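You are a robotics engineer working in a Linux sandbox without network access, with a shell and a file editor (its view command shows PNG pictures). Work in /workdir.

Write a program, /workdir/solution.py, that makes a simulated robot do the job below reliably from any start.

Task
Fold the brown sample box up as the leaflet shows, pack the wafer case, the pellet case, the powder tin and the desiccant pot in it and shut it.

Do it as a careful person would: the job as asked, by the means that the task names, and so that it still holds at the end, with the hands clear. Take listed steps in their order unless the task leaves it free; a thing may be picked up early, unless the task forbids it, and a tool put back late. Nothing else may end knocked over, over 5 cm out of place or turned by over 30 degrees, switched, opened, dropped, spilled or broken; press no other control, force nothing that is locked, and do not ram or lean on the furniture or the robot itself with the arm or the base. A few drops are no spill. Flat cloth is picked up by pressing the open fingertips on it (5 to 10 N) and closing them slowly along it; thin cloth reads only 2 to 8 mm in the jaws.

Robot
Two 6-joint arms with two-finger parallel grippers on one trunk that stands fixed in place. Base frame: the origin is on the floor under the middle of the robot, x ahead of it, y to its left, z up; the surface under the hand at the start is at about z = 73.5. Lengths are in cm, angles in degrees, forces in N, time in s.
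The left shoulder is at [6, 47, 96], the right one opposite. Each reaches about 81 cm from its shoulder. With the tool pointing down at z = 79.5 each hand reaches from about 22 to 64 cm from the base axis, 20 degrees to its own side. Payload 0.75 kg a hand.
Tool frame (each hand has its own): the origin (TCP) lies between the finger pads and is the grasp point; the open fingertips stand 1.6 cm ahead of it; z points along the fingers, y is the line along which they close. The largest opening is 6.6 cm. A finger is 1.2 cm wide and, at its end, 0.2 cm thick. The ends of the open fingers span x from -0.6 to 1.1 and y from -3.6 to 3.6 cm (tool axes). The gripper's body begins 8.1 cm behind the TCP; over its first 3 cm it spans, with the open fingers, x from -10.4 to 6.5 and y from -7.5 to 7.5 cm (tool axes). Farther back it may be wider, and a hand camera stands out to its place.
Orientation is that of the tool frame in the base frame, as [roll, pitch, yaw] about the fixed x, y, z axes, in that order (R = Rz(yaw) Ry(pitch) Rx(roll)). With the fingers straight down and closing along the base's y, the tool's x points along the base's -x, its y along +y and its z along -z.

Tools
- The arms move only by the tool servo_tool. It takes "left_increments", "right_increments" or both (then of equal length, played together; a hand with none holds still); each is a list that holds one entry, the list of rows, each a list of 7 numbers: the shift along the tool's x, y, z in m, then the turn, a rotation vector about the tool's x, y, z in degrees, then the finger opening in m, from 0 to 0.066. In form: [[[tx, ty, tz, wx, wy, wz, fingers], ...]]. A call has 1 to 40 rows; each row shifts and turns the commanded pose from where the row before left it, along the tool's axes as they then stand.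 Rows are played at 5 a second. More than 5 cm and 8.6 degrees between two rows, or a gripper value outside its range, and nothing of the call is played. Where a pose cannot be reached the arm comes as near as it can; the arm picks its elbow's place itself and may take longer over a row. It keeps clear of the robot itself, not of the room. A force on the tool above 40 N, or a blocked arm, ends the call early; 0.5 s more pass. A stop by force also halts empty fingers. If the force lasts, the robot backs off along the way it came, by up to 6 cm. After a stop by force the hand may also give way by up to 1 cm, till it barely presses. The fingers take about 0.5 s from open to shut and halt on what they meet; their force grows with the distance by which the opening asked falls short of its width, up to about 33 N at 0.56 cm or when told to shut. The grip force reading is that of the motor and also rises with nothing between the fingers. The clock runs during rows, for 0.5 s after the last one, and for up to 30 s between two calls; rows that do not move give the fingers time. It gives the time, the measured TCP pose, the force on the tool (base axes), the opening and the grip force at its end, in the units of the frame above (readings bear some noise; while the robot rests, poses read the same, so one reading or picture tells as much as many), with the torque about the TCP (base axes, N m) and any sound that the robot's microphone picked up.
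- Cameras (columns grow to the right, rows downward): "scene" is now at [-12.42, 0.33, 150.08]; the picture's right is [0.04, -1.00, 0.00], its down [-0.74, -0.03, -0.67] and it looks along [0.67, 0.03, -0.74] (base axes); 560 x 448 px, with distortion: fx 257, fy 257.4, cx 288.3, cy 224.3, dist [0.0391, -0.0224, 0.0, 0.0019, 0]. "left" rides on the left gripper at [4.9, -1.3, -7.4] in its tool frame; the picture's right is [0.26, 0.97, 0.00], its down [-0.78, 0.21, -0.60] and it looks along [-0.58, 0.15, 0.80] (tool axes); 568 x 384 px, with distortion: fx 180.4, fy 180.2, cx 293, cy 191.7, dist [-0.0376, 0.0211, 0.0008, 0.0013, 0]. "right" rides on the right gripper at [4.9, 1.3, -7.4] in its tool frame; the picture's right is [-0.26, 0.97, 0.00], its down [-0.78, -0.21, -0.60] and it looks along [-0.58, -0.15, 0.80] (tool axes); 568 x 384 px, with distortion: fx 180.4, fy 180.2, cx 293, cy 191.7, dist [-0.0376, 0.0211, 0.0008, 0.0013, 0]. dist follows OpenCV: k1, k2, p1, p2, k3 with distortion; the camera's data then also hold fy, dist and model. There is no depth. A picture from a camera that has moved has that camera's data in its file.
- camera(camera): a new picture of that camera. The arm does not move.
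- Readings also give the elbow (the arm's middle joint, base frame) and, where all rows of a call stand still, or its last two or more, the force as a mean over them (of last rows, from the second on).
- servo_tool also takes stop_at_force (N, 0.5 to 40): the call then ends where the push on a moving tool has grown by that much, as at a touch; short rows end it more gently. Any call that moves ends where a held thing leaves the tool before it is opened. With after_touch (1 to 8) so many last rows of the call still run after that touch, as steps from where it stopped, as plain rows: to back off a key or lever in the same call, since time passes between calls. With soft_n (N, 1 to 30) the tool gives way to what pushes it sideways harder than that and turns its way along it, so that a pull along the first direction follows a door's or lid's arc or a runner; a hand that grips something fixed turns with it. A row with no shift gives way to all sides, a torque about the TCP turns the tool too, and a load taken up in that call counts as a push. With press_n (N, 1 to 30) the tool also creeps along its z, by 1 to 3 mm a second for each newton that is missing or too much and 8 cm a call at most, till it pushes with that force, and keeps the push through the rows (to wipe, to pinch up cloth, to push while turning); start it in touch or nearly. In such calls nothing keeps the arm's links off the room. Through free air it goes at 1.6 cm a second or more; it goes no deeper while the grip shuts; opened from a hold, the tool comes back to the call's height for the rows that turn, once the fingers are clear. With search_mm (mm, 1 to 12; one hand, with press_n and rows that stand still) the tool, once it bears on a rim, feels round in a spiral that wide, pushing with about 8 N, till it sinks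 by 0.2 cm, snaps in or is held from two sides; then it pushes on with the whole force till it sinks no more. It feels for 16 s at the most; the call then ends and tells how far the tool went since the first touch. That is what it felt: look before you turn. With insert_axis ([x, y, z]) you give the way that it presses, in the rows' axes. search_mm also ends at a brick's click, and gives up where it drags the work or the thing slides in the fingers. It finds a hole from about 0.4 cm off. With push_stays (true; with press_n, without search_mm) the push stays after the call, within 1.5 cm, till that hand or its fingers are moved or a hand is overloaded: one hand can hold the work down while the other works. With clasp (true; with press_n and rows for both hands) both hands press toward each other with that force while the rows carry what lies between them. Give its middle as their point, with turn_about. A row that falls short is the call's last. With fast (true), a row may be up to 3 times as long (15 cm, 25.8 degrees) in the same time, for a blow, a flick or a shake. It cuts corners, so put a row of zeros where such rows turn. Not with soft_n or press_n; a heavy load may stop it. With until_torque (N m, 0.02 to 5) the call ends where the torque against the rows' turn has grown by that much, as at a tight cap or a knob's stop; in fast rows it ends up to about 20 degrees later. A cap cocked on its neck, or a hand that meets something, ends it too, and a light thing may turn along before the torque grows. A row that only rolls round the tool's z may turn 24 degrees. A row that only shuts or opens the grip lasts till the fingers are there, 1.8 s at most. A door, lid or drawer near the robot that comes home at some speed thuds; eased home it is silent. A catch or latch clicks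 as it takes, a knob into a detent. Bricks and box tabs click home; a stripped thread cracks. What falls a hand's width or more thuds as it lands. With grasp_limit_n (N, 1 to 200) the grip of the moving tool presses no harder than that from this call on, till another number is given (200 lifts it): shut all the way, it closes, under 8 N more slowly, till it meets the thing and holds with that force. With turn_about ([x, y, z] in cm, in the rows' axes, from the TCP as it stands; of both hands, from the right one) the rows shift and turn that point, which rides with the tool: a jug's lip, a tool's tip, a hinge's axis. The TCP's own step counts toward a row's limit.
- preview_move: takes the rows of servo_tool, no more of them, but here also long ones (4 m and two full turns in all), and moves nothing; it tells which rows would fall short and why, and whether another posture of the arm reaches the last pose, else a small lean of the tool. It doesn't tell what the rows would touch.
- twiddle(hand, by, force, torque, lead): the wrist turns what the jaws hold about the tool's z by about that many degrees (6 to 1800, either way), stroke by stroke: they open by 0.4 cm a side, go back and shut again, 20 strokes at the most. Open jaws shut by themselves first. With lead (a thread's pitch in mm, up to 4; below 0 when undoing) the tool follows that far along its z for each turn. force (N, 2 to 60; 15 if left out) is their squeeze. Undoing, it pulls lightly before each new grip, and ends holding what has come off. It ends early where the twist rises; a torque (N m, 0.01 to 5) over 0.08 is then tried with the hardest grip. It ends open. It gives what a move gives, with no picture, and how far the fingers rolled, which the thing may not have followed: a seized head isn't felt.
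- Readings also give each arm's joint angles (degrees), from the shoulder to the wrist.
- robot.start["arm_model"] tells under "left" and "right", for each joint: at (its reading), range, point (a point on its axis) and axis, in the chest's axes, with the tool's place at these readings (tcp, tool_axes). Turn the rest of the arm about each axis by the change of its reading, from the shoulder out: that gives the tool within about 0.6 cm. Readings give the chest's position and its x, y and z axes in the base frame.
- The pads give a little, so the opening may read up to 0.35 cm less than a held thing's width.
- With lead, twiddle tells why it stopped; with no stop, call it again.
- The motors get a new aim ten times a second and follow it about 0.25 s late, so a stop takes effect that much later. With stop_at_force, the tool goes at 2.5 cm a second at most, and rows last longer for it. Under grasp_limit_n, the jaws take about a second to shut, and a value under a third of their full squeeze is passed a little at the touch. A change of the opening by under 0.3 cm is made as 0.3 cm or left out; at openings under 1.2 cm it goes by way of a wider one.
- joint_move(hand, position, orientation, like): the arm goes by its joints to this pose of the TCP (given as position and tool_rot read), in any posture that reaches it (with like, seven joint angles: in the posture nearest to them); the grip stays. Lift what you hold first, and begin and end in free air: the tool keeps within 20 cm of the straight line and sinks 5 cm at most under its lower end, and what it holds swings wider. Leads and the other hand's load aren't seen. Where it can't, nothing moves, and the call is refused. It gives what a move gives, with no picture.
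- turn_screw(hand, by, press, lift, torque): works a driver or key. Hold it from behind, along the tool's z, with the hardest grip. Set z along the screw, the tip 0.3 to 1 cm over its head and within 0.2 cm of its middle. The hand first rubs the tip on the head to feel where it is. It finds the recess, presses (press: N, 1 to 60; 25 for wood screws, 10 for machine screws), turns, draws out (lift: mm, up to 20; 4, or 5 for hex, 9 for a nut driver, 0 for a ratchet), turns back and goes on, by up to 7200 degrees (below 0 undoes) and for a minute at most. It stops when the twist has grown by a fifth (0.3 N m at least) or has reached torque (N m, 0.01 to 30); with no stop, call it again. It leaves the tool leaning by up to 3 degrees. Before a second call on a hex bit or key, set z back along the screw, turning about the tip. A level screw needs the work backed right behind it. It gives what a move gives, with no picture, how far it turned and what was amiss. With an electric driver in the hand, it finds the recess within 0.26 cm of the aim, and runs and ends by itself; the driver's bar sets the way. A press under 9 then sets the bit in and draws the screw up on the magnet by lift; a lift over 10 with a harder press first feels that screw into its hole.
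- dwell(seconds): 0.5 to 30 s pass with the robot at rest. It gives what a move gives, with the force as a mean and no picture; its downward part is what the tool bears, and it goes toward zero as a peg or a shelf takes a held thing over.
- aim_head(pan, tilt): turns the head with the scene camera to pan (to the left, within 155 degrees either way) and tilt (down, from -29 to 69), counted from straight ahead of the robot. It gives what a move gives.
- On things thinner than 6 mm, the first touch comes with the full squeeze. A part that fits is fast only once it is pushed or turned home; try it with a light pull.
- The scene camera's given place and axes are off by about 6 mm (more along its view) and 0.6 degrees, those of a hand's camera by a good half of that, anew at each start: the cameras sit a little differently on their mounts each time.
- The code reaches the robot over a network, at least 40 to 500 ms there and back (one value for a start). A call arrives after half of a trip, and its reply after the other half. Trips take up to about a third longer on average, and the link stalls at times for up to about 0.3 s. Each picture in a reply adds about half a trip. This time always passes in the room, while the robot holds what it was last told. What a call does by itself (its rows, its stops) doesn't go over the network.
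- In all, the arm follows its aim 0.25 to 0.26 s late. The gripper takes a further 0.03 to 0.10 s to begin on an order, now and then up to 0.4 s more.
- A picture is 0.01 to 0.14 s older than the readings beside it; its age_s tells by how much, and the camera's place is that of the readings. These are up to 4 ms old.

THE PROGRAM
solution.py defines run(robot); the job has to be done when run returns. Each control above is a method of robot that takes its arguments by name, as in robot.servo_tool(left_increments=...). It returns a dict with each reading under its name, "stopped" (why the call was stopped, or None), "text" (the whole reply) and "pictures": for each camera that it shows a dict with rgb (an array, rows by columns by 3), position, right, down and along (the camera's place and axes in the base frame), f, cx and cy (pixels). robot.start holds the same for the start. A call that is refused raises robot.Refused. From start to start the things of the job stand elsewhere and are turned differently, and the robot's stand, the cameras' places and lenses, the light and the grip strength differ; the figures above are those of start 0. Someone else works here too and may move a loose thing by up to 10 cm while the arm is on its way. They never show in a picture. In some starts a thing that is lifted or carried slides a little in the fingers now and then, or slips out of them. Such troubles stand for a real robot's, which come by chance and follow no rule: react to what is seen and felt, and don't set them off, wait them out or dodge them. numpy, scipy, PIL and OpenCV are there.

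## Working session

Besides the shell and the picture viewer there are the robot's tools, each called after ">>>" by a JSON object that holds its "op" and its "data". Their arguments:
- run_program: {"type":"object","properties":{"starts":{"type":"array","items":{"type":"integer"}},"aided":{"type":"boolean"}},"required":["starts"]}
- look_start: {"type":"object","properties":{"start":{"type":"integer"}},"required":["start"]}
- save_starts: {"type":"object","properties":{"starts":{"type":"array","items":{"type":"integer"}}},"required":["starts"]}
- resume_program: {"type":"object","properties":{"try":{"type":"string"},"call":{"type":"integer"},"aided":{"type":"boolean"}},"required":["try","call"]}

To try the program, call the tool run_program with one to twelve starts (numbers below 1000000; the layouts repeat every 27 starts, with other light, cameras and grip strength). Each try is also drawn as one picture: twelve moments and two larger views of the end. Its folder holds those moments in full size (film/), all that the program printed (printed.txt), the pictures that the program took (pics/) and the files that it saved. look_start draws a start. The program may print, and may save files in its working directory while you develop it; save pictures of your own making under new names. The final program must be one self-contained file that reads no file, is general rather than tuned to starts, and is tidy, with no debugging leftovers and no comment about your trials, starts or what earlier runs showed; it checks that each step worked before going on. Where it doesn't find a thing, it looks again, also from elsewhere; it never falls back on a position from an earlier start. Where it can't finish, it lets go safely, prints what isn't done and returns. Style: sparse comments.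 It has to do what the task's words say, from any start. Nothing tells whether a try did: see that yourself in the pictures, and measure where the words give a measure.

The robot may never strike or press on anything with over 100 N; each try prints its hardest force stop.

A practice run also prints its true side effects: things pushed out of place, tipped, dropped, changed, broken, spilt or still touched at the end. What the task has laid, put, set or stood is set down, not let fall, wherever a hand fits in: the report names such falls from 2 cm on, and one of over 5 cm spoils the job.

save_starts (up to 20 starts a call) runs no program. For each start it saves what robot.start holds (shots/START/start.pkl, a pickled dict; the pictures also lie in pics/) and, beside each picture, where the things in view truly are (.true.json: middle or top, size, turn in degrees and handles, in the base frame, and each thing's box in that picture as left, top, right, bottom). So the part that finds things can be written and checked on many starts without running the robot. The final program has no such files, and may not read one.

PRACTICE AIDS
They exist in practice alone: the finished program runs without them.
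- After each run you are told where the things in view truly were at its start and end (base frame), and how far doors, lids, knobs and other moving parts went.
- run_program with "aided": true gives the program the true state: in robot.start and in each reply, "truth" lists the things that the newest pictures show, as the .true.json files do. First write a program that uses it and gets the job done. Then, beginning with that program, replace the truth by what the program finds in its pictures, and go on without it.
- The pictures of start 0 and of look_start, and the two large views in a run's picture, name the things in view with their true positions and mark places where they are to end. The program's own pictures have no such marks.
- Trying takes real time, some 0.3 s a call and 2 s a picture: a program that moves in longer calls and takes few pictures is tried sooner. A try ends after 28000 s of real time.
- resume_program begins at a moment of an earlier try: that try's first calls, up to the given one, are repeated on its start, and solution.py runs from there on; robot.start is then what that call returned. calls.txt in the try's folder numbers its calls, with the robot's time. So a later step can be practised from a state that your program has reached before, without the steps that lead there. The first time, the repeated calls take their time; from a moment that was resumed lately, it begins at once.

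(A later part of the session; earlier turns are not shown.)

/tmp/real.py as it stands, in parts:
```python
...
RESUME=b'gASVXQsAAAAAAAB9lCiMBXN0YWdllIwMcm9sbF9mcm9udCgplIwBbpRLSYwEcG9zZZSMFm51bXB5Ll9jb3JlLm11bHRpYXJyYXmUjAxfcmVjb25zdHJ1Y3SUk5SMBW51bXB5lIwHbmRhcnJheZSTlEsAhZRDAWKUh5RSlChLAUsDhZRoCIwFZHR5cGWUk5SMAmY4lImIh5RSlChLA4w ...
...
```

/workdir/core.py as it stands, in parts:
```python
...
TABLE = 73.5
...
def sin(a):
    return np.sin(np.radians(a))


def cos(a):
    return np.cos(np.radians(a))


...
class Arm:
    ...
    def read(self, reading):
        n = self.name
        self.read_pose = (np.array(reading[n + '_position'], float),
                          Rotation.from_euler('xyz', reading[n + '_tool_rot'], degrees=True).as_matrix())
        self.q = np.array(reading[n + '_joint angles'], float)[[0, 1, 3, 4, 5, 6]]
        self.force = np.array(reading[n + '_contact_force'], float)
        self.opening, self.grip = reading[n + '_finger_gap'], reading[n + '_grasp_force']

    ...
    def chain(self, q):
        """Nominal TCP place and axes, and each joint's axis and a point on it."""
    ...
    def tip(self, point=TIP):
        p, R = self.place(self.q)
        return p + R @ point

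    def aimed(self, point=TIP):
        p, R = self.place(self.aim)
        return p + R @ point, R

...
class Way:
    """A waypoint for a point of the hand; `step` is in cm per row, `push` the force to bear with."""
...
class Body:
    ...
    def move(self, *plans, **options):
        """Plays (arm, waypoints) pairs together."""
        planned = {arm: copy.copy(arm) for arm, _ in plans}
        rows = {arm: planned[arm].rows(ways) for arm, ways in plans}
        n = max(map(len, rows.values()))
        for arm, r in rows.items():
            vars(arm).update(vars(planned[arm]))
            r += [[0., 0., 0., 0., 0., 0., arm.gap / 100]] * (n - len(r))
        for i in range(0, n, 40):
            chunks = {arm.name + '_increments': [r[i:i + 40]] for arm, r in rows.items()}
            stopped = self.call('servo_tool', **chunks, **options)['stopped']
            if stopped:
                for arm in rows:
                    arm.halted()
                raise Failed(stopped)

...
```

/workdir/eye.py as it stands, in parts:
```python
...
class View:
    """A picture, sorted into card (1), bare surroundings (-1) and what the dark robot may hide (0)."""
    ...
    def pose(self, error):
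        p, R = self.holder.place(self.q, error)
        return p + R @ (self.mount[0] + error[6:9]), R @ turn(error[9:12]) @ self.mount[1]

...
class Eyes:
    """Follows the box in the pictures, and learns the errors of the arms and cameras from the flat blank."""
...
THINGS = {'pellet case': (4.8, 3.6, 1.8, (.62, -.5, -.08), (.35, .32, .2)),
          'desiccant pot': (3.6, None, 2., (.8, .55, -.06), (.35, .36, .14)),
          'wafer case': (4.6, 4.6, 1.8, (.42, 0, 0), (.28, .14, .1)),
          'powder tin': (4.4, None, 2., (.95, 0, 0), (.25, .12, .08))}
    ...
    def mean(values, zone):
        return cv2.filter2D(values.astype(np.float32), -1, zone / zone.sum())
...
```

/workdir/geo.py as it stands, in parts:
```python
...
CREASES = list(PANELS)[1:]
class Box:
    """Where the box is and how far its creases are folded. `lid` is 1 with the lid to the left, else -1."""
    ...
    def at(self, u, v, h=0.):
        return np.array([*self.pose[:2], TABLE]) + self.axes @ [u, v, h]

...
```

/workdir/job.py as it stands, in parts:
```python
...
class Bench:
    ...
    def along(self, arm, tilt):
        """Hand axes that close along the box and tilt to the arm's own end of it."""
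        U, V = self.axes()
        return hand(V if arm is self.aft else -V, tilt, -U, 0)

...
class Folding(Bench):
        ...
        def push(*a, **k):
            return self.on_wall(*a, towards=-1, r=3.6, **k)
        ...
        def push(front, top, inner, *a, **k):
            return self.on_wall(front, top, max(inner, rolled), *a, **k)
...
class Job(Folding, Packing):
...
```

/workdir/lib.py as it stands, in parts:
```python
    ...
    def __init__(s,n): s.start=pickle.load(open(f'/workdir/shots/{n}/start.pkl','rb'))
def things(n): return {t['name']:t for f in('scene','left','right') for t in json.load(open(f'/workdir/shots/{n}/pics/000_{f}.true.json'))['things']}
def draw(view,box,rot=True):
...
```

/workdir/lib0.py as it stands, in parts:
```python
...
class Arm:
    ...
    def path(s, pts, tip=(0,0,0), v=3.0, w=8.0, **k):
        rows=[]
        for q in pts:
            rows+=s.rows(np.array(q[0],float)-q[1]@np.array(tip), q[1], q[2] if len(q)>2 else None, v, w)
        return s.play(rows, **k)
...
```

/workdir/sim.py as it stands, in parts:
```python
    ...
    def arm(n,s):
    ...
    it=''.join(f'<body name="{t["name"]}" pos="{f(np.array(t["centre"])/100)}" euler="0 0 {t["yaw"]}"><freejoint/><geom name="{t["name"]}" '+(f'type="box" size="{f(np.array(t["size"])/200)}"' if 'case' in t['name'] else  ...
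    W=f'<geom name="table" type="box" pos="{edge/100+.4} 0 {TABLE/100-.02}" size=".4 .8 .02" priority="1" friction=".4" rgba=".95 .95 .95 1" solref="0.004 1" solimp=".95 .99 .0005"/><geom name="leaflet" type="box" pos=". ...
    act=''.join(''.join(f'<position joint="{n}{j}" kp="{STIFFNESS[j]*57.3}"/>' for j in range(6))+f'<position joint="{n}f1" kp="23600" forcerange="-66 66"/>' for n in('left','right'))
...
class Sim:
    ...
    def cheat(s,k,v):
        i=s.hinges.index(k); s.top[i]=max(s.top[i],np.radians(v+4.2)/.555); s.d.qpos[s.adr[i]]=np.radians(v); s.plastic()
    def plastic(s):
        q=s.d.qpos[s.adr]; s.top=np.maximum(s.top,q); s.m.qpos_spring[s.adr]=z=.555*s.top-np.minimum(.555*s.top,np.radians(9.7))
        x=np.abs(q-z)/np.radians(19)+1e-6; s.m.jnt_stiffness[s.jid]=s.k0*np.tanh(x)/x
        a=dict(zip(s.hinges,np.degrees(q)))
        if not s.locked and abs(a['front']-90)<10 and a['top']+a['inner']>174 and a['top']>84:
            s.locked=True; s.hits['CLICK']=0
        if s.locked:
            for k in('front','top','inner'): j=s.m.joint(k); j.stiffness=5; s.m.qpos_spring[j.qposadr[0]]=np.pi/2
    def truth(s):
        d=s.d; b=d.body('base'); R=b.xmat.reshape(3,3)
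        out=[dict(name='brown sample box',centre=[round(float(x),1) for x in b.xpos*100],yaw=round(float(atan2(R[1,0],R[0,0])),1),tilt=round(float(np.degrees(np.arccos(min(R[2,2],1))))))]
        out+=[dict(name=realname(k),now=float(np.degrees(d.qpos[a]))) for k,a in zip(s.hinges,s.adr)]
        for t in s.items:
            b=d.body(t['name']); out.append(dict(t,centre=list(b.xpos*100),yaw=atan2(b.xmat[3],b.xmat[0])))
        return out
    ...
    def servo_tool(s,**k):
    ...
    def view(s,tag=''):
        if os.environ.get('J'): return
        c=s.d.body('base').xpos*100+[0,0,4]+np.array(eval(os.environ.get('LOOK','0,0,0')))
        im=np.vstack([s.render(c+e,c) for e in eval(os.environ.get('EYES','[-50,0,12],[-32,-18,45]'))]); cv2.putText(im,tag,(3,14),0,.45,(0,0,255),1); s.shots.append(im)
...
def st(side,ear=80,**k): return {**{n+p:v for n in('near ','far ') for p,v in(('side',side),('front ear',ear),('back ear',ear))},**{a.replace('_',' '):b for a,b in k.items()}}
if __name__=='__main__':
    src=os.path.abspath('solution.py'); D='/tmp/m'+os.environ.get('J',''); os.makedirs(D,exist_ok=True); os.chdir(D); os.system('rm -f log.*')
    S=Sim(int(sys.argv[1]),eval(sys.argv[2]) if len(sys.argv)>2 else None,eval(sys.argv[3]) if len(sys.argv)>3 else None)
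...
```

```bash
        gap = np.linalg.norm(span) if gap is None else gap
        R = self.along(self.fore, atan2(span[2], span @ V) if tilt is None else tilt)
        return Way(top + clear * (UP - V / 7), R, gap, force[0] * V - force[1] * UP, step=step, point=finger(R, V, gap))

    def swing_lid(self):
        """The aft hand swings the lid over and hands it to the fore hand, which bends the flap in."""
        at, V, fore, aft, push, pinch = self.box.at, self.axes()[1], self.fore, self.aft, self.on_lid, self.astride
        self.lean_on_ridge()
        self.move((aft, [Way(at(-2, 29, 10), self.along(aft, 40), 6.6), push(38, 4, 40, 6.6, 13, 0, 1.5, 2.5)] +
                   [push(*a, 1.5) for a in ((50, 8, 42, 6.6, 12.5), (70, 12, 46, 6.6, 12.5), (89, 18, 54, 6.6, 12.2),
                                            (90, 38, 57, 6.6, 11.5), (90, 46, 57, 0, 10.5))]))
        self.move((fore, [Way(rows=2), Way(at(0, -11, 8)), Way(at(1.5, -12, 16), self.along(fore, 20)),
                          pinch(55, 73, 12.3, (0, 0), 6.6, 12, 4, 2.5)]))
        self.move((aft, [push(90, 55, 55, 0, 10.3, 1.8)]))
        self.move((fore, [pinch(55, 73, 12.3, (0, 1), 6.6, 12), pinch(64, 73, 12.3, (0, 1.5), 6.6, 12)]))
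        self.move((aft, [push(90, 55, 55, 0, 9, 0, 1.5), Way(at(1.5, 11, 9), self.along(aft, 40), step=2),
                         Way(at(1.5, 10, 3.6), step=2), Way(at(1.5, 8.1, 3.6), push=-V, step=.5)]))
        self.move((fore, [pinch(64, 60, 12.2, (0, 1.5)), pinch(65, 85, 12, (1.5, 2), step=.3),
                          pinch(67, 110, 11.8, (2, 3), step=.25)]),
                  (aft, [Way(push=-V, rows=3), Way(at(1.5, 8.1, 3.6), push=-2 * V, rows=5)]), grasp_limit_n=200)
        self.move((fore, [pinch(80, 110, 11.6, (2, 3), step=.5)]))
        self.move((fore, [pinch(82, 90, 11.6, (1, 3), 4.2, 18), pinch(84, 90, 11.6, (0, 4), 4.2, 0)]))

    def shut_lid(self):
        self.doubts, press = [LID], self.astride
        if self.box.angle['back'] + self.box.angle['lid'] < 155:
            self.swing_lid()
        else:
            self.move((self.fore, [press(84, 90, 11.6, (0, 0), 3.4, 0, 4, 3)]))
        self.move((self.fore, [press(85, 90, 11.6, (0, 4), 3.4, 0), press(91, 90, 11.6, (0, 8), 3.4, 0, step=.4),
                               press(91, 90, 11.6, (0, 8), 3.4, 0)]))
        self.move((self.fore, [Way(rows=2), Way(self.box.at(0, -10, 13))]), (self.aft, [Way(rows=2), Way(self.box.at(0, 16, 11))]))
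        self.part()
        angle = self.look({**LID[-1], 'flap': 85})
        return angle['back'] + angle['lid'] > 175 - self.tries


# ---------------------------------------------------------------- packing

GRIP = TIP - [0, 0, .7]
SLOTS = ((-2.8, 3.7), (3.2, 3.7), (-2.8, -2.3), (3.2, -2.3))


class Packing(Bench):
    def __init__(self, robot):
        super().__init__(robot)
        self.spots, self.yaws, self.packed = {}, {}, {}
        self.mistaken = {name: [] for name in THINGS}

    def sight(self, view, name, centre, half, least, scale=.1):
        """Looks for a thing in a picture, and notes where it is."""
        others = [spot for other, spot in self.spots.items() if other != name]
        score, spot, yaw = find_thing(view, self.box, name, centre, half, others + self.mistaken[name], scale)
        if score > least:
            self.spots[name], self.yaws[name] = spot, yaw
        return score > least

    def sweeps(self):
        """Pictures of the table from the hands, and the point that each one is aimed at."""
        for arm in self.body.arms:
            for x, y in (36, 55), (48, 42), (36, 26), (45, 8):
                spot = np.array([x, -arm.sign * y, TABLE + 16])
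                self.move((arm, [Way(spot, rz(atan2(*(spot - arm.shoulder)[1::-1])) @ DOWN, 6.6, step=4.5, give=30)]))
                yield self.eyes.take(arm)[0], spot + [5, 0, 0]
            self.aside()

    def take_stock(self, scene):
        """Finds the things that are still to pack."""
        self.table = bare_table(scene)
        missing = [name for name in THINGS if name not in self.packed]
        for name in missing:
            self.spots.pop(name, None)
        for view in itertools.chain([scene], itertools.islice(self.scenes(), 1, None)):
            missing = [name for name in missing if not self.sight(view, name, (51, 2), (24, 62), .42, .2)]
            if not missing:
                return
        for view, centre in self.sweeps():
            missing = [name for name in missing if not self.sight(view, name, centre, (18, 14), .48)]
            if not missing:
                return self.aside()
        raise Failed('the %s is not to be seen' % missing[0])

    def grip(self, name, arm, leans):
        """The handiest hand axes that take a thing by its width, or by either side if there is a choice of leans."""
        spot, (length, width) = self.spots[name], THINGS[name][:2]
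        home = atan2(*(arm.shoulder - spot)[1::-1])
        step = 30 if not width else 90 if length == width or len(leans) > 1 else 180
        walls = [p for p in self.box.rim() if p[2] > TABLE + 1]
        grips = []
        for lean in leans:
            for swing in wrap(np.arange(0, 360, step) + (self.yaws[name] - home if width else 0)):
                side, across = rz(home + swing).T[:2]
                R = hand(across, 0, side, lean)
                if abs(swing) < 95 and arm.reach(self.hold(spot, R) - .3 * (UP + side), R, GRIP, 0) is not None:
                    tips = spot + np.outer([-4, 4], across)
                    room = min([np.linalg.norm((tips - p)[:, :2], axis=1).min() - 3 * (n in THINGS)
                                for n, p in [*self.spots.items(), *enumerate(walls)] if n != name], default=9)
                    grips.append((abs(swing) / 60 + lean / 10 + 3 * max(1.5 - room, 0), R))
        return min(grips, key=lambda g: g[0])[1] if grips else None

    @staticmethod
    def hold(spot, R):
        """Where the grip goes for a thing that stands on the table."""
        return np.array([spot[0], spot[1], TABLE + 1.15 + .45 * np.hypot(*R[:2, 2])])

    def lean(self, arm):
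        return 18 if arm is self.aft else 10

    def plan(self, name, packing):
        """The arm and hand axes to take a thing with, and whether it can go into the box like that."""
        arms = self.body.arms[::1 if sum(p[1] > self.spots[name][1] for p in self.spots.values()) < 2 else -1]
        for arm in arms:
            for direct, leans in (True, [self.lean(arm)]), (False, range(5, 41, 5)):
                R = self.grip(name, arm, leans) if packing or not direct else None
                if R is not None:
                    return arm, R, direct
        raise Failed('the %s is out of reach' % name)

    def approach(self, name, packing):
        """Hovers over a thing till the hand's own picture has it where it was thought to be."""
        last = None
        for _ in range(4):
            arm, R, direct = self.plan(name, packing)
            if last not in (None, arm):
                self.aside()
            spot, yaw, last = self.spots[name], self.yaws[name], arm
            self.move((arm, self.rise(arm, 10) + [Way(self.hold(spot, R) + 9 * UP, R, 6.6, step=4.5, point=GRIP),
                                                  Way(self.hold(spot, R) + 6.5 * UP, point=GRIP)]))
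            view = self.eyes.take(arm)[0]
            if not (self.sight(view, name, spot, (12, 12), .45) or self.sight(view, name, spot, (3, 3), .33)):
                self.mistaken[name] = self.mistaken[name][-1:] + [spot]
                raise Failed('the %s is not where it was' % name)
            plan = self.plan(name, packing)
            if plan[0] is arm and np.linalg.norm(self.spots[name] - spot) < 1.5 and np.linalg.norm(rotvec(plan[1] @ R.T)) < 25:
                break
        self.mistaken[name] = []
        return plan

    def holds(self, arm, name):
        return any(size and abs(arm.opening + .15 - size) < .55 for size in THINGS[name][:2])

    def carry(self, name, arm, R, goal, S, height):
        """Takes a thing up and sets it down at `goal`, turned to the hand axes S; it goes low but for the last stretch."""
        def way(p=None, R=None, **options):
            return Way(p, R, point=GRIP, give=6, **options)

        def set_down(p):
            self.move((arm, [way(p + UP, step=1.5), way(p, push=-3 * UP, step=.4), way(push=-3 * UP)]))
            held = self.holds(arm, name)
            self.move((arm, [way(gap=arm.opening + .8, rows=2), Way(p + 7 * UP, step=1.5, point=GRIP)]))
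            return held
        start = self.hold(self.spots[name], R)
        self.move((arm, [way(start + 3 * UP, R, step=2), way(start, step=1), way(),
                         way(gap=(THINGS[name][1] or THINGS[name][0]) - 1.5, rows=4), way(rows=2)]), grasp_limit_n=12)
        if not self.holds(arm, name):
            raise Failed('the fingers missed the %s' % name)
        path = np.linspace(start, goal, 25)
        walls = np.array([p for p in self.box.rim() if p[2] > TABLE + 1] + [[0, 0, 0]])
        near = np.linalg.norm((path[:, None] - walls)[..., :2], axis=2).min(1) < 9
        climb = max(near.argmax() - 2, 0) if near.any() else 24
        half = turn(rotvec(S @ R.T) * climb / 24) @ R
        try:
            self.move((arm, [way(start + 3.2 * UP, step=2), way(path[climb] + 3.2 * UP, half),
                             way(path[climb] + height * UP), way(goal + height * UP, S)]))
        except Failed:
            if arm.grip > 3 and self.holds(arm, name) and not near.all():
                self.move((arm, [Way(arm.aimed(GRIP)[0] + 2 * UP, point=GRIP), Way(start + height * UP, R, point=GRIP)]))
                set_down(start)
            raise
        if not self.holds(arm, name) or not set_down(goal):
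            raise Failed('the %s slipped' % name)
        self.spots[name] = np.array([goal[0], goal[1], self.spots[name][2]])

    def clearance(self, spots):
        """How far spots lie outside all that the box and the fingers are yet to pass over."""
        boxes = [self.box]
        if not self.box.angle['front']:
            boxes += [self.place('near side'), self.place('walls')]
        corners = np.vstack([box.corners() for box in boxes] + [self.place('packing').corners()] +
                            [self.place('walls').at(3.5, -22)] * (not self.locked()))
        hull = ConvexHull(corners[:, :2]).equations
        return (np.asarray(spots)[..., :2] @ hull[:, :2].T + hull[:, 2]).max(-1)

    def park(self, name, arm, R):
        """Moves a thing to a bare spot that is out of the way and within easy reach."""
        spots, room, _ = self.table
        spot, reach = self.spots[name], np.linalg.norm((spots - arm.shoulder)[:, :2], axis=1)
        others = [np.linalg.norm((spots - p)[:, :2], axis=1) for other, p in self.spots.items() if other != name]
        lack = np.maximum([7 - self.clearance(spots), 6 - room, 10 - np.min(others, 0), reach - 48, 30 - reach,
                           35 - spots[:, 0]], 0).sum(0)
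        goal = spots[(30 * lack + np.linalg.norm((spots - spot)[:, :2], axis=1)).argmin()]
        S = rz(wrap(atan2(*(arm.shoulder - goal)[1::-1]) - atan2(R[1, 0], R[0, 0]))) @ R
        self.carry(name, arm, R, self.hold(goal, R), S, 7.5 if self.box.angle['near side'] else 3.2)

    def make_room(self):
        """Clears the things out of the box's way."""
        for _ in range(8):
            self.take_stock(self.find_box())
            crowding = [name for name in THINGS if name not in self.packed and not self.inside(name)
                        and self.clearance(self.spots[name]) < 4.5]
            if not crowding:
                return True
            name = max(crowding, key=lambda name: self.clearance(self.spots[name]))
            arm, R, _ = self.approach(name, False)
            self.park(name, arm, R)

    def inside(self, name):
        u, v, _ = (self.spots[name] - self.box.at(0, 0)) @ self.box.axes
        return self.locked() and abs(u) < 6.5 and abs(v) < 6

    def pack(self, name):
        self.doubts = []
        if not self.inside(name):
            arm, R, direct = self.approach(name, True)
            if not direct:
                self.park(name, arm, R)
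                return False
            wide = (THINGS[name][1] or THINGS[name][0]) > 4
            slot = min(set(SLOTS) - set(self.packed.values()),
                       key=lambda s: 2 * ((s[1] > 0) != (arm is self.aft)) + ((s[0] < 0) != wide))
            self.move(self.withdraw(self.aft if arm is self.fore else self.fore))
            self.carry(name, arm, R, self.hold(self.box.at(*slot), R) + CARD * UP, self.across(arm, self.lean(arm)), 7)
        else:
            slot = min(set(SLOTS) - set(self.packed.values()), key=lambda s: np.linalg.norm(self.box.at(*s) - self.spots[name]))
        self.move(*[(arm, self.rise(arm, 10) + [Way(self.box.at(-2, v, 10), self.along(arm, 22), 6.6)])
                    for arm, v in ((self.fore, -10), (self.aft, 12))])
        views = self.eyes.take(*self.eyes.holders)
        self.eyes.follow(self.box, views)
        if any(self.sight(view, name, self.spots[name], (3, 3), .33) for view in views) and self.inside(name):
            self.packed[name] = slot
            return True
        raise Failed('the %s is not in the box' % name)


# ---------------------------------------------------------------- the job

class Job(Folding, Packing):
    def regroup(self, step):
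        """Gets clear after a mishap, and sees afresh how things stand."""
        self.let_go()
        if step not in (self.calibrate, self.make_room):
            self.make_room()
            self.part()
            self.look()

    def until(self, step, *arguments):
        """Repeats a step till its own check is met."""
        upset = False
        for self.tries in range(6):
            try:
                if upset:
                    self.regroup(step)
                upset = False
                if step(*arguments):
                    return True
            except Failed as trouble:
                upset = True
                print('Trying again:', trouble)
        return False

    def ready(self):
        self.part()
        return bool(self.look())

    def run(self):
        steps = [('find the blank', self.calibrate), ('make room', self.make_room), ('get ready', self.ready),
                 ('fold the near side up', self.fold_side, -1), ('fold the far side up', self.fold_side, 1),
                 ('fold the back ears in', self.fold_ears, 'back'), ('fold the front ears in', self.fold_ears, 'front'),
                 ('lock the front wall', self.lock_front),
                 ('fold the far wing up', self.fold_wing, 1), ('fold the near wing up', self.fold_wing, -1),
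                 ('fold the flap up', self.fold_lid_flap), ('square the back ears', self.tuck_ears),
                 *[('pack the ' + name, self.pack, name)
                   for name in ('wafer case', 'pellet case', 'powder tin', 'desiccant pot')],
                 ('raise the back wall', self.raise_back), ('shut the lid', self.shut_lid)]
        while steps and self.until(*steps[0][1:]):
            steps.pop(0)
        try:
            if steps:
                self.let_go()
            self.aside()
        except Failed as trouble:
            steps.append(('take the hands away (%s)' % trouble,))
        print('Not done: ' + '; '.join(step[0] for step in steps) if steps else 'The box is folded, packed and shut.')


def run(robot):
    Job(robot).run()
E
python3 - <<'E'
s=open('/workdir/core.py').read()
s=s.replace("import copy\n","import copy\nimport itertools\n").replace("from scipy.spatial.transform","from scipy.spatial import ConvexHull\nfrom scipy.spatial.transform")
open('/workdir/core.py','w').write(s)
s=open('/workdir/geo.py').read()
s=s.replace('''    def hides(self''','''    def rim(self):
        R, origin = (np.array(a)[RIM_PANEL] for a in zip(*self.frames().values()))
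        return np.einsum('nij,nj->ni', R, RIM) + origin

    def hides(self''')
open('/workdir/geo.py','w').write(s)
s=open('/workdir/eye.py').read()
s=s.replace('''        share = {box: self.fit(box, [view], (3, 2, 1.2, .8)) for box in boxes}
        box = max(boxes, key=overlap)
        return box if share[box] > .6 else None
''','''        for box in boxes:
            self.fit(box, [view], (3, 2, 1.2, .8))
        return max(boxes, key=overlap)
''')
open('/workdir/eye.py','w').write(s)
E
python3 -c "
import pickle; s=pickle.load(open('/workdir/shots/3/start.pkl','rb')); print(list(s)); print(s['head pan, tilt']); print({k:(v if k!='rgb' else v.shape) for k,v in s['pictures']['left'].items()})"
```

```text
['stopped', 'text', 'time', 'left_position', 'left_tool_rot', 'left_contact_force', 'left_wrist_torque', 'left_finger_gap', 'left_grasp_force', 'left_joint angles', 'left_elbow', 'right_position', 'right_tool_rot', 'right_contact_force', 'right_wrist_torque', 'right_finger_gap', 'right_grasp_force', 'right_joint angles', 'right_elbow', 'chest position', 'chest axes', 'head pan, tilt', 'pictures', 'arm_model']
[7.1, 44.3]
{'position': array([ 21.67,  75.32, 103.87]), 'right': array([-0.2582,  0.9661, -0.0079]), 'down': array([0.7818, 0.2137, 0.5858]), 'along': array([ 0.5675,  0.145 , -0.8104]), 'f': 180.4, 'cx': 293.0, 'cy': 191.7, 'fy': 180.2, 'dist': array([-0.0376,  0.0211,  0.0008,  0.0013,  0.    ]), 'model': 'radial', 'age_s': 0.034, 'rgb': (384, 568, 3)}
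```

```bash
cd /workdir && cat > sim2.py <<'E'
"""end-to-end local test with synthetic pictures: sim2.py LAYOUT"""
exec(open('/workdir/sim.py').read().split("if __name__")[0].replace(
 '<geom name="leaflet" type="box" pos=".68 0 .86" size=".01 .22 .125"','<geom name="leaflet" type="box" pos="{edge/100+.355+.054} 0 .868" euler="0 22 0" size=".002 .22 .143"'))
COL={'wafer case':((.2,.2,.22),(.3,.3,.32)),'pellet case':((.15,.3,.7),(.3,.5,.9)),'powder tin':((.6,.6,.6),(1.03,1.03,1.03)),'desiccant pot':((.85,.4,.2),(1.05,.65,.45))}
class Sim2(Sim):
    def __init__(s,n):
        os.environ['EDGE']='33.3' if n in(12,19,23) else '28.5'; s.edge=float(os.environ['EDGE'])
        T={t['name']:t for f in('scene','left','right') for t in json.load(open(f'/workdir/shots/{n}/pics/000_{f}.true.json'))['things']}
        load=json.load; json.load=lambda f:{'things':list(T.values())}; Sim.__init__(s,n); json.load=load
        s.mount={}; s.heard=False
        for a,A in s.arm.items():
            c=s.start['pictures'][a]; p,R=A.chain(A.q)[:2]; s.mount[a]=R.T@(c['position']-p),R.T@np.array([c[k] for k in('right','down','along')]).T
        s.V={}; m=s.m
        for g in range(m.ngeom):
            S=m.geom_size[g]; t=m.geom_type[g]; i=m.geom_dataid[g]
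            if not m.geom_contype[g] or m.geom(g).name=='table': continue
            if t==7: V=m.mesh_vert[m.mesh_vertadr[i]:m.mesh_vertadr[i]+m.mesh_vertnum[i]]
            elif t==6: V=np.array([[a,b,c] for a in(-1,1) for b in(-1,1) for c in(-1,1)])*S
            else: V=np.array([[S[0]*cos(a),S[0]*sin(a),c*S[1]] for a in range(0,360,15 if t==5 else 60) for c in(-1,1)])
            s.V[g]=V*100
    def reply(s,txt=''):
        if s.locked and not s.heard: s.heard=True; txt+='\nheard: click, click\n'
        o=Sim.reply(s,txt); o['truth']=s.truth(); return o
    def joint_move(s,hand,position,orientation,like):
        S=s.cmd[hand]; S[0]=np.array(position); S[1]=Rotation.from_euler('xyz',orientation,degrees=True).as_matrix()
        return s.servo_tool(**{hand+'_increments':[[[0,0,0,0,0,0,float(np.clip(s.d.ctrl[6 if hand=='left' else 13]*2,0,.066))]]]})
    def camera(s,camera):
        m,d=s.m,s.d; c=dict(s.start['pictures'][camera]); c['dist']=np.zeros(5); c['fy']=c['f']; h,w=c['rgb'].shape[:2]
        if camera!='scene':
            b=d.body(camera+'hand'); R=b.xmat.reshape(3,3); c['position']=b.xpos*100+R@s.mount[camera][0]; A=R@s.mount[camera][1]
        else: A=np.array([c[k] for k in('right','down','along')]).T
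        A=Rotation.from_matrix(A).as_matrix(); c['right'],c['down'],c['along']=A.T; eye=c['position']; im=np.full((h,w,3),105,np.uint8)
        def paint(P,col):
            X=(P-eye)@A; f=X[:,2]>1
            if not f.any(): return
            X=np.vstack([X[f]]+[a+(b-a)*(1-a[2])/(b[2]-a[2]) for a in X[f] for b in X[~f]])
            px=X[:,:2]/X[:,2:]*c['f']+[c['cx'],c['cy']]
            cv2.fillConvexPoly(big,cv2.convexHull((((px+.5)*3-.5)*4).clip(-4e5,4e5).astype(np.int32)),tuple(float(x)*200 for x in col),8,2)
        big=cv2.resize(im,None,fx=3,fy=3); paint(np.array([[x,y,TABLE] for x in(s.edge,120) for y in(-60,90)]),(1,1,1)); G=[]
        for g,V in s.V.items():
            P=V@d.geom_xmat[g].reshape(3,3).T+d.geom_xpos[g]*100; n=m.geom(g).name
            if n.startswith(camera) and 'finger' not in n: continue
            G.append((-1e3 if P[:,2].max()<TABLE+.6 else -np.linalg.norm(P.mean(0)-eye),g,n,P,V))
        for _,g,n,P,V in sorted(G,key=lambda x:x[:2]):
            if n in COL:
                paint(P,COL[n][0]); top=P[V[:,2]>0]; paint(top,COL[n][1]); paint((top-top.mean(0))*.6+top.mean(0),(1,1,1))
            else: paint(P,(.15,.15,.15) if n.startswith(('left ','right ','plate')) else (.85,.8,.73) if n=='leaflet' else (.9,.75,.55))
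        c['rgb']=cv2.resize(big,(w,h),interpolation=cv2.INTER_AREA); s.last=c['rgb']
        return {'pictures':{camera:c},'truth':s.truth()}
if __name__=='__main__':
    n=int(sys.argv[1]); src=os.path.abspath('solution.py'); D='/tmp/m%d'%n; os.makedirs(D,exist_ok=True); os.chdir(D); os.system('rm -f log.* views.pkl')
    S=Sim2(n); import time; t=time.time()
    runpy.run_path(src)['run'](S); print('END',n,'%.0f'%S.d.time,'%.0f'%(time.time()-t))
E
cat > dev2.py <<'E'


# ---- dev helpers
import pickle,os,base64,time,traceback
np.set_printoptions(precision=2, suppress=True, linewidth=200)
STD = ('time','left_','right_','chest','head pan','left joints','right joints')
TRUTH={}; STATE=dict(n=0,t=0,local=False,J=None)
def say(*a):
    with open('log.txt','a') as f: print(*a,file=f)
def short(n): return n.replace('near ','n').replace('far ','f').replace('front ear','FE').replace('back ear','BE').replace('side','S').replace('wing','W')
def true_angles():
    lid=STATE['J'].box.lid; out={}
    for n in CREASES:
        w=n.split(); k=' '.join(w[1:]) if len(w)>1 else n
        r='brown sample box '+((('left ','right ')[(w[0]=='far')==(lid>0)]) if len(w)>1 else '')+{'front':'front wall','top':'wall top','inner':'inner wall','back':'back wall','flap':'lid flap','wing':'lid wing'}.get(k,k)
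        if r in TRUTH: out[n]=TRUTH[r]['now']
    return out
def grab(o):
    for t in o.get('truth') or []: TRUTH[t['name']]=dict(t,t=STATE['n'])
_call=Body.call
def call(self,control,**k):
    STATE['n']+=1; o=_call(self,control,**k); grab(o); STATE['t']=o['time']
    ex=' | '.join(l for l in o['text'].split('\n') if l.strip() and not l.startswith(STD))[:170]
    if ex and control!='joint_move': say('#',STATE['n'],o['time'],ex)
    for a in self.arms:
        if a.name+'_increments' in k:
            p,R=a.aimed(); b=STATE['J'].box
            say(' .',STATE['n'],'%.1f'%o['time'],a.name[0],'aim',(p-b.at(0,0))@b.axes if b else p,'err',(a.tip()-p)@(b.axes if b else np.eye(3)),'push',a.push.round(0),'F',a.force.round(0),'gap',a.opening,a.grip)
    if STATE['J'].box and TRUTH:
        A=true_angles(); L=STATE.get('A',{}); ch=['%s=%.0f'%(short(n),a) for n,a in A.items() if abs(a-L.get(n,0))>2.5]
        if ch: say(' :',STATE['n'],*ch); STATE['A']={**L,**{n:a for n,a in A.items() if abs(a-L.get(n,0))>2.5}}
    return o
Body.call=call
def _take(self,*holders):
    out=[]
    for h in holders:
        STATE['n']+=1; o=self.robot.camera(camera=h.name); out.append(View(o['pictures'][h.name],h)); grab(o); b=STATE['J'].box
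        if not STATE['local']:
            with open('views.pkl','ab') as f: pickle.dump(dict(name=h.name,n=STATE['n'],q=h.q,error=h.error,truth=list(TRUTH.values()),gap=getattr(h,'opening',0),box=b and (b.pose,b.lid,dict(b.angle)),doubts=STATE['J'].doubts),f)
    return out
Eyes.take=_take
_fit=Eyes.fit
def fit(self,*a,**k): STATE['share']=s=_fit(self,*a,**k); return s
Eyes.fit=fit
_follow=Eyes.follow
def follow(self,box,views,*a,**k):
    ok=_follow(self,box,views,*a,**k); t=TRUTH.get('brown sample box'); J=STATE['J']
    if t and J.box:
        A=true_angles(); d=box.pose-[*t['centre'][:2],t['yaw']]; d[2]=(d[2]+90)%180-90
        say('LOOK',STATE['n'],len(views),'%.2f'%STATE['share'],box.pose.round(1),'d',d.round(1),*['%s=%.0f/%.0f'%(short(n),box.angle[n],A[n]) for n in A if abs(box.angle[n]-A[n])>4 or any(n in s[0] for s in J.doubts)])
    else: say('LOOK',STATE['n'],len(views),'%.2f'%STATE['share'],box.pose.round(1),*['%s=%.0f'%(short(n),box.angle[n]) for n in CREASES if any(n in s[0] for s in J.doubts)])
    return ok
Eyes.follow=follow
_find=find_thing
def find_thing(view,box,name,*a,**k):
    s,p,yaw=r=_find(view,box,name,*a,**k); t=TRUTH.get(name)
    say('FIND' if view.q is not None else ' find',STATE['n'],name[:3],'%.2f'%s,p if p is None else p[:2].round(1),*(['d',(p-t['centre']).round(1)] if t and p is not None else []))
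    return r
def logged(name):
    f=getattr(Job,name)
    def g(self,*a,**k):
        say('STEP',name,*[x for x in a if isinstance(x,(str,int))],'call',STATE['n'],'t',STATE['t'])
        try: r=f(self,*a,**k)
        except Failed as e: say('FAIL',name,str(e)[:110]); raise
        if r is False: say('FAIL',name,'check')
        return r
    g.__name__=name; setattr(Job,name,g)
for n in'calibrate make_room fold_side fold_ears lock_front fold_wing fold_lid_flap tuck_ears pack park raise_back shut_lid regroup'.split(): logged(n)
_until=Job.until
def until(self,step,*a):
    k=(step.__name__,*a)
    if STATE.get('skip') and k!=STATE['skip']: return True
    STATE['skip']=None
    if STOP and k==STOP: raise SystemExit
    if not STATE['local']:
        with open('stages.pkl','ab') as f: pickle.dump(dict(stage=k,n=STATE['n'],arms=[vars(x) for x in self.body.arms],clicks=self.body.clicks,head=self.eyes.head.error,box=self.box and vars(self.box),
            job={x:v for x,v in vars(self).items() if x in('doubts','edge','spots','yaws','packed','mistaken')},table=getattr(self,'table',None) and self.table[1].astype(np.float16),truth=TRUTH,tilt=self.robot.start.get('head pan, tilt')),f)
    return _until(self,step,*a)
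Job.until=until
def run(robot):
    STATE['local']=robot.local is True; J=STATE['J']=Job(robot); grab(robot.start)
    if STATE['local']:
        def cheated(name,state):
            f=getattr(Job,name)
            def g(self,*a):
                if name!='roll_front': f(self,*a)
                else: self.move((self.fore,[Way(self.box.at(3.5,-7.33,12),self.along(self.fore,0),3)]))
                for k,v in state.items(): robot.cheat(k,v)
                robot.plastic()
            setattr(Job,name,g)
        cheated('roll_front',{'near side':90,'far side':90,'near front ear':90,'far front ear':90,'front':90,'top':90,'inner':90})
    if RESUME:
        import zlib; st=pickle.loads(zlib.decompress(base64.b64decode(RESUME))); STATE.update(skip=st['stage'],n=st['n']); TRUTH.update(st['truth'])
        for a,v in zip(J.body.arms,st['arms']): vars(a).update(v)
        J.body.clicks=st['clicks']; J.eyes.head.error=st['head']; vars(J).update(st['job']); b=st['box']; J.box=Box(*b['pose'],b['lid'],b['angle']); J.fore,J.aft=(J.body.right,J.body.left)[::J.box.lid]
        x,y=np.meshgrid(np.arange(-27,27.1,.5)+45,np.arange(-72,72.1,.5),indexing='ij'); J.table=(np.stack([x,y,0*x+TABLE],-1).reshape(-1,3),st['table'],J.edge)
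    try: J.run()
    except SystemExit: pass
    except Exception: say('CRASH',traceback.format_exc()[-900:]); print('CRASH')
    if J.box and TRUTH: say('END',STATE['t'],*['%s=%.0f'%(short(n),a) for n,a in true_angles().items()],*['%s%s'%(n[:3],((np.array(TRUTH[n]['centre'])-J.box.at(0,0))@J.box.axes).round(1)) for n in THINGS if n in TRUTH])
E
cat > mk2.py <<'E'
"""mk2.py [RUN STAGE] ; env STOP=stage ; 'clean' builds without dev"""
import sys,pickle,base64,glob,py_compile,os,zlib
src=''.join(open('/workdir/'+f).read() for f in('core.py','geo.py','eye.py','job.py')); res=None
def key(s): return tuple(int(x) if x.lstrip('-').isdigit() else x for x in s.split(',')) if s else None
if len(sys.argv)>2:
    run=glob.glob('/workdir/runs/'+sys.argv[1]+'*')[0]
    with open(run+'/stages.pkl','rb') as f:
        while True:
            st=pickle.load(f)
            if st['stage']==key(sys.argv[2]): break
    res=base64.b64encode(zlib.compress(pickle.dumps(st))); print('resume',run,'call',st['n'])
if sys.argv[1:]!=['clean']: src+=open('/workdir/dev2.py').read()+'\nRESUME=%r\nSTOP=%r\n'%(res,key(os.environ.get('STOP')))
open('/workdir/solution.py','w').write(src); py_compile.compile('/workdir/solution.py',doraise=True)
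E
python3 mk2.py && (timeout 560 python3 sim2.py 4 & timeout 560 python3 sim2.py 0; wait) 2>&1 | tail -20; grep -v "^ " /tmp/m4/log.txt | cut -c1-150 | head -70
```

```text
Trying again: the desiccant pot is not to be seen
Trying again: the desiccant pot is not to be seen
Trying again: the desiccant pot is not to be seen
Trying again: the desiccant pot is not to be seen
Trying again: the desiccant pot is not to be seen
Trying again: the desiccant pot is not to be seen
Not done: make room; get ready; fold the near side up; fold the far side up; fold the back ears in; fold the front ears in; lock the front wall; fold the far wing up; fold the near wing up; fold the flap up; square the back ears; pack the wafer case; pack the pellet case; pack the powder tin; pack the desiccant pot; raise the back wall; shut the lid
END 4 173 86
Trying again: the desiccant pot is not to be seen
Trying again: the desiccant pot is not to be seen
Trying again: the desiccant pot is not to be seen
Trying again: the desiccant pot is not to be seen
Trying again: the desiccant pot is not to be seen
Trying again: the desiccant pot is not to be seen
Not done: make room; get ready; fold the near side up; fold the far side up; fold the back ears in; fold the front ears in; lock the front wall; fold the far wing up; fold the near wing up; fold the flap up; square the back ears; pack the wafer case; pack the pellet case; pack the powder tin; pack the desiccant pot; raise the back wall; shut the lid
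END 0 173 88
STEP calibrate call 0 t 0
LOOK 4 1 0.90 [44.4  3.1 31. ]
# 17 15.6 LIMIT left [ 33.  11. 131. -26.  13. -33.]
LOOK 30 1 0.90 [44.4  3.1 31. ] d [-0. -0. -0.]
STEP make_room call 30 t 25.0
LOOK 32 1 0.91 [44.3  3.1 31. ] d [-0.1 -0.  -0. ]
FIND 34 des 0.94 [ 42.7 -25.6] d [0. 0. 1.]
STEP park desiccant pot call 34 t 28.6
LOOK 40 1 0.91 [44.3  3.1 31. ] d [-0.1 -0.  -0. ]
FIND 50 des 0.06 [47.1 52.7] d [ 4.9 93.9  0.2]
FIND 52 des 0.08 [58.6 35.4] d [14.2 82.   0.2]
FIND 54 des 0.36 [46.4 18.7] d [-1.3 73.6  0.2]
FIND 56 des 0.32 [47.2 17.4] d [-5.6 85.   0.2]
FIND 59 des 0.08 [ 30.4 -57.7] d [ -19.    82.9 3739.5]
FIND 61 des 0.06 [ 51.6 -29.5] d [   6.8  143.6 8905.8]
FIND 63 des 0.26 [ 46.4 -15. ] d [    6.8   194.9 17429.3]
FIND 65 des 0.32 [ 41.3 -12.1] d [    6.9   234.6 28787.9]
FAIL make_room the desiccant pot is not to be seen
STEP regroup call 66 t 59.2
STEP make_room call 67 t 60.9
LOOK 69 1 0.91 [44.3  3.1 31. ] d [-0.1 -0.  -0. ]
FIND 79 des 0.06 [47.1 52.7] d [    37.6    474.8 121844. ]
FIND 81 des 0.08 [58.6 35.4] d [    53.7    490.  146139.9]
FIND 83 des 0.36 [46.4 18.7] d [    46.8    510.1 176343.4]
FIND 85 des 0.32 [47.2 17.4] d [    52.8    545.6 209382.1]
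FIND 88 des 0.08 [ 30.4 -57.7] d [    48.9    561.4 303161.7]
FIND 90 des 0.06 [ 51.6 -29.5] d [    74.7    622.1 340848.1]
FIND 92 des 0.26 [ 46.4 -15. ] d [    74.7    673.4 386227.8]
FIND 94 des 0.32 [ 41.3 -12.1] d [    74.9    713.1 434442.6]
FAIL make_room the desiccant pot is not to be seen
STEP regroup call 95 t 81.3
STEP make_room call 96 t 83.0
LOOK 98 1 0.91 [44.3  3.1 31. ] d [-0.1 -0.  -0. ]
FIND 108 des 0.06 [46.9 52.8] d [   105.3    953.4 703107.5]
FIND 110 des 0.08 [58.7 35.4] d [   121.8    968.5 759923.5]
FIND 112 des 0.36 [46.4 18.7] d [   114.7    988.6 826983.3]
FIND 114 des 0.32 [47.2 17.4] d [   120.7   1024.1 896878.1]
FIND 117 des 0.08 [ 30.4 -57.8] d [    116.8    1039.8 1081714.1]
FIND 119 des 0.06 [ 51.6 -29.5] d [    142.6    1100.6 1151920.7]
FIND 121 des 0.26 [ 46.4 -15. ] d [    142.6    1151.9 1234156.5]
FIND 123 des 0.32 [ 41.3 -12.1] d [    142.8    1191.6 1319227.5]
FAIL make_room the desiccant pot is not to be seen
STEP regroup call 124 t 103.4
STEP make_room call 125 t 105.1
LOOK 127 1 0.91 [44.3  3.1 31. ] d [-0.1 -0.  -0. ]
FIND 137 des 0.06 [46.9 52.8] d [    173.3    1431.9 1763501.2]
FIND 139 des 0.08 [58.6 35.4] d [    189.6    1447.  1852837.4]
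FIND 141 des 0.36 [46.4 18.7] d [    182.6    1467.1 1956753.3]
FIND 143 des 0.32 [47.2 17.4] d [    188.6    1502.6 2063504.3]
FIND 146 des 0.08 [ 30.4 -57.7] d [    184.7    1518.4 2339396.7]
FIND 148 des 0.06 [ 51.6 -29.5] d [    210.5    1579.1 2442123.5]
FIND 150 des 0.26 [ 46.4 -15. ] d [    210.6    1630.4 2561215.5]
FIND 152 des 0.32 [ 41.3 -12.1] d [    210.7    1670.1 2683142.6]
FAIL make_room the desiccant pot is not to be seen
STEP regroup call 153 t 125.5
STEP make_room call 154 t 127.2
LOOK 156 1 0.91 [44.3  3.1 31. ] d [-0.1 -0.  -0. ]
FIND 166 des 0.06 [46.9 52.8] d [    241.2    1910.4 3303025.2]
FIND 168 des 0.08 [58.7 35.4] d [    257.6    1925.5 3424881.4]
FIND 170 des 0.36 [46.4 18.7] d [    250.5    1945.6 3565653.5]
FIND 172 des 0.32 [47.2 17.4] d [    256.5    1981.1 3709260.7]
FIND 175 des 0.08 [ 30.4 -57.7] d [    252.6    1996.9 4076209.5]
FIND 177 des 0.06 [ 51.6 -29.5] d [    278.5    2057.6 4211456.5]
FIND 179 des 0.26 [ 46.4 -15. ] d [    278.5    2108.9 4367404.6]
FIND 181 des 0.32 [ 41.3 -12.1] d [    278.6    2148.6 4526187.9]
FAIL make_room the desiccant pot is not to be seen
STEP regroup call 182 t 147.6
STEP make_room call 183 t 149.3
LOOK 185 1 0.91 [44.3  3.1 31. ] d [-0.1 -0.  -0. ]
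FIND 195 des 0.06 [46.8 52.8] d [    309.     2388.9 5321679.3]
```

```bash
cd /workdir && grep -A7 "STEP park" /tmp/m4/log.txt | sed 's/  */ /g' | cut -c1-140 | head -9
```

```text
STEP park desiccant pot call 34 t 28.6
 . 35 31.9 r aim [-16.12 -23.75 0.49] err [-0.01 0.01 -0.01] push [0. 0. 0.] F [ 3. 2. 10.] gap 3.58 12.0
 . 36 34.0 r aim [-24.05 -28.8 3.69] err [-0.02 -0.01 -0.02] push [0. 0. 0.] F [16. 7. -7.] gap 3.59 12.0
 . 37 35.9 r aim [-24.05 -28.8 0.49] err [ 0.23 -0.05 0.28] push [ 0. 0. -3.] F [-1. -0. 21.] gap 3.47 12.0
 . 38 38.0 r aim [-24.05 -28.8 7.49] err [-0. -0.02 -0. ] push [0. 0. 0.] F [ -1. -0. -13.] gap 4.27 -0.0
 . 39 39.9 l aim [12.02 43.99 22.5 ] err [0.03 0.02 0.1 ] push [0. 0. 0.] F [-3. -0. -7.] gap 6.6 -0.0
 . 39 39.9 r aim [-36.38 -36.59 22.5 ] err [ 0.01 0.01 -0. ] push [0. 0. 0.] F [ 5. 0. -12.] gap 6.6 -0.0
LOOK 40 1 0.91 [44.3 3.1 31. ] d [-0.1 -0. -0. ]
```

```bash
cd /workdir && python3 - <<'E'
s=open('sim2.py').read()
s=s.replace('''size=".002 .22 .143"'))''','''size=".002 .22 .143"').replace('<freejoint/>','<joint type="free" armature="3e-5" damping="1e-4"/>').replace(
 ' mass=".03" friction=".5"',' contype="2" conaffinity="4" mass=".03" friction=".5"').replace(' density="220"',' contype="5" density="220"').replace('priority="2" friction','contype="5" priority="2" friction').replace(
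 '<geom name="plate"','<geom type="plane" size="1 1 1" pos="0 0 .735" contype="0" conaffinity="2"/><geom name="plate"'))''')
open('sim2.py','w').write(s)
E
cat > sl.sh <<'E'
#!/bin/bash
# sl.sh FILE [pattern] [width]
grep -aE "${2:-^(STEP|FAIL|END|CRASH|#|Trace)}" $1 | sed 's/  */ /g; s/\[ /[/g; s/ \]/]/g' | cut -c1-${3:-130}
E
chmod +x sl.sh; (timeout 570 python3 sim2.py 4 & timeout 570 python3 sim2.py 0; wait) 2>&1 | tail -12 | cut -c1-150; ./sl.sh /tmp/m4/log.txt | head -50
```

```text
Trying again: the box is not where it was
Trying again: the box is not where it was
Trying again: the box is not where it was
Trying again: the box is not where it was
Trying again: the desiccant pot is not in the box
Trying again: the desiccant pot is not to be seen
Trying again: the desiccant pot is not to be seen
Trying again: the desiccant pot is not to be seen
Trying again: the desiccant pot is not to be seen
Trying again: the desiccant pot is not to be seen
Not done: pack the desiccant pot; raise the back wall; shut the lid
END 4 690 171
STEP calibrate call 0 t 0
# 17 15.6 LIMIT left [33. 11. 131. -26. 13. -33.]
STEP make_room call 30 t 25.0
STEP park desiccant pot call 34 t 28.6
STEP fold_side -1 call 44 t 42.8
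FAIL fold_side the box is not where it was
STEP regroup call 50 t 52.3
STEP make_room call 51 t 54.6
STEP fold_side -1 call 57 t 59.8
STEP fold_side 1 call 79 t 106.1
# 88 128.1 HITS {'right q1': 70}
STEP fold_side 1 call 93 t 134.1
# 94 140.0 HITS {'right q1': 67}
STEP fold_ears back call 109 t 170.5
STEP fold_ears front call 119 t 198.6
STEP lock_front call 131 t 235.3
# 158 285.9 heard: click, click | HITS {'CLICK': 0}
# 162 298.7 HITS {'~bracket-rails': 1.2}
STEP fold_wing 1 call 168 t 308.4
FAIL fold_wing the box is not where it was
STEP regroup call 174 t 318.1
STEP make_room call 175 t 320.4
STEP fold_wing 1 call 181 t 325.4
STEP fold_wing -1 call 197 t 361.0
FAIL fold_wing the box is not where it was
STEP regroup call 203 t 370.7
STEP make_room call 204 t 373.0
STEP fold_wing -1 call 210 t 378.4
# 223 414.6 HITS {'~bracket-rails': 0.4}
STEP fold_lid_flap call 226 t 414.6
# 237 436.0 LIMIT left [53. 70. 36. -12. 94. 55.] HITS {'left q1': 70}
# 238 437.9 HITS {'left q1': 68}
STEP tuck_ears call 250 t 456.7
FAIL tuck_ears the box is not where it was
STEP regroup call 256 t 467.2
STEP make_room call 257 t 469.5
STEP tuck_ears call 263 t 474.9
STEP pack wafer case call 272 t 497.7
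STEP pack pellet case call 283 t 517.2
STEP pack powder tin call 294 t 537.9
STEP pack desiccant pot call 305 t 556.4
FAIL pack the desiccant pot is not in the box
STEP regroup call 316 t 574.7
STEP make_room call 317 t 577.0
FAIL make_room the desiccant pot is not to be seen
FAIL regroup the desiccant pot is not to be seen
STEP regroup call 345 t 599.0
STEP make_room call 346 t 600.7
FAIL make_room the desiccant pot is not to be seen
FAIL regroup the desiccant pot is not to be seen
```

```bash
cd /workdir && ./sl.sh /tmp/m0/log.txt | head -32; grep -A22 "STEP pack desicc" /tmp/m4/log.txt | sed 's/  */ /g' | cut -c1-130 | grep -v " l aim" | head -16;  grep -A40 "STEP fold_side 1 call 79" /tmp/m4/log.txt | grep -E "^ :|LOOK" | head
```

```text
STEP calibrate call 0 t 0
# 17 15.8 LIMIT left [33. 11. 131. -26. 13. -33.]
STEP make_room call 30 t 25.2
STEP park desiccant pot call 34 t 29.0
STEP fold_side -1 call 44 t 43.2
FAIL fold_side the box is not where it was
STEP regroup call 50 t 52.5
STEP make_room call 51 t 54.8
STEP fold_side -1 call 57 t 60.0
STEP fold_side 1 call 73 t 97.2
STEP fold_ears back call 95 t 142.5
STEP fold_ears front call 105 t 170.6
STEP lock_front call 117 t 207.3
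# 144 258.1 heard: click, click | HITS {'CLICK': 0}
# 148 270.9 HITS {'~rails-bracket': 1.2}
STEP fold_wing 1 call 154 t 280.6
FAIL fold_wing the box is not where it was
STEP regroup call 160 t 290.3
STEP make_room call 161 t 292.6
STEP fold_wing 1 call 167 t 297.6
STEP fold_wing -1 call 189 t 342.9
FAIL fold_wing the box is not where it was
STEP regroup call 195 t 352.6
STEP make_room call 196 t 354.9
STEP fold_wing -1 call 202 t 360.3
# 239 435.3 HITS {'~rails-bracket': 0.3}
STEP fold_lid_flap call 242 t 435.3
STEP tuck_ears call 258 t 464.5
FAIL tuck_ears the box is not where it was
STEP regroup call 264 t 474.8
STEP make_room call 265 t 477.1
STEP tuck_ears call 271 t 482.3
STEP pack desiccant pot call 305 t 556.4
 . 306 558.5 r aim [ -2.99 -28.66 7.04] err [-0. 0. 0.] push [0. 0. 0.] F [ 1. 0. 13.] gap 6.6 -0.0
FIND 307 des 0.94 [ 38.9 -33.8] d [-0.1 0.1 1. ]
 . 309 563.3 r aim [ -3.09 -28.66 0.54] err [-0. -0.04 -0.02] push [0. 0. 0.] F [ 3. 1. 12.] gap 3.58 12.0
 . 310 566.8 r aim [ 3.2 -2.18 7.79] err [-0.02 -0. -0.04] push [0. 0. 0.] F [-23. -21. 1.] gap 3.59 12.0
 . 311 569.1 r aim [ 3.2 -2.18 0.79] err [0.02 0.53 0.73] push [ 0. 0. -3.] F [-7. -5. 17.] gap 3.55 12.0
 . 312 571.2 r aim [ 3.2 -2.18 7.79] err [-0.04 0.04 -0. ] push [0. 0. 0.] F [-4. -4. -8.] gap 4.35 0.0
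 . 313 574.7 r aim [ -2. -10. 10.] err [ 0. 0. -0.] push [0. 0. 0.] F [17. 11. -3.] gap 6.6 -0.0
LOOK 316 3 0.96 [42.2 -5.1 -0.1] d [-0. 0. 0.2] top=84/90 nFE=85/89 fFE=85/89
FIND 316 des 0.24 [43.6 -5.5] d [-2.5 2.3 -0. ]
FIND 316 des 0.27 [45.7 -8. ] d [-0.4 -0.2 -0. ]
 find 316 des 0.19 [ 46. -10.1] d [-0.1 -2.3 -0. ]
FAIL pack the desiccant pot is not in the box
STEP regroup call 316 t 574.7
 . 317 577.0 r aim [ -2.03 -12.64 16.49] err [ 0. 0. -0.] push [0. 0. 0.] F [ -1. 0. -11.] gap 6.6 -0.0
STEP make_room call 317 t 577.0
 : 80 nS=80
LOOK 85 3 0.78 [41.8 -6.1 -3.8] d [0.1 0.  0.2] nS=92/79 fS=91/-0 fFE=0/-0 fBE=-7/0
 : 86 nFE=-2 nBE=-2
LOOK 93 3 0.96 [41.7 -5.9 -3.7] d [-0.  0. -0.] fS=0/-0 fFE=0/-0 fBE=-0/0
 : 95 fS=4
 : 96 fS=28
 : 97 fS=10
LOOK 101 3 0.95 [40.4 -5.7 -5.8] d [-0.1 -0.   0. ] fS=8/8 fFE=0/-0 fBE=0/-0
 : 102 fS=7
 : 104 fS=158 fFE=-13 fBE=-14
```

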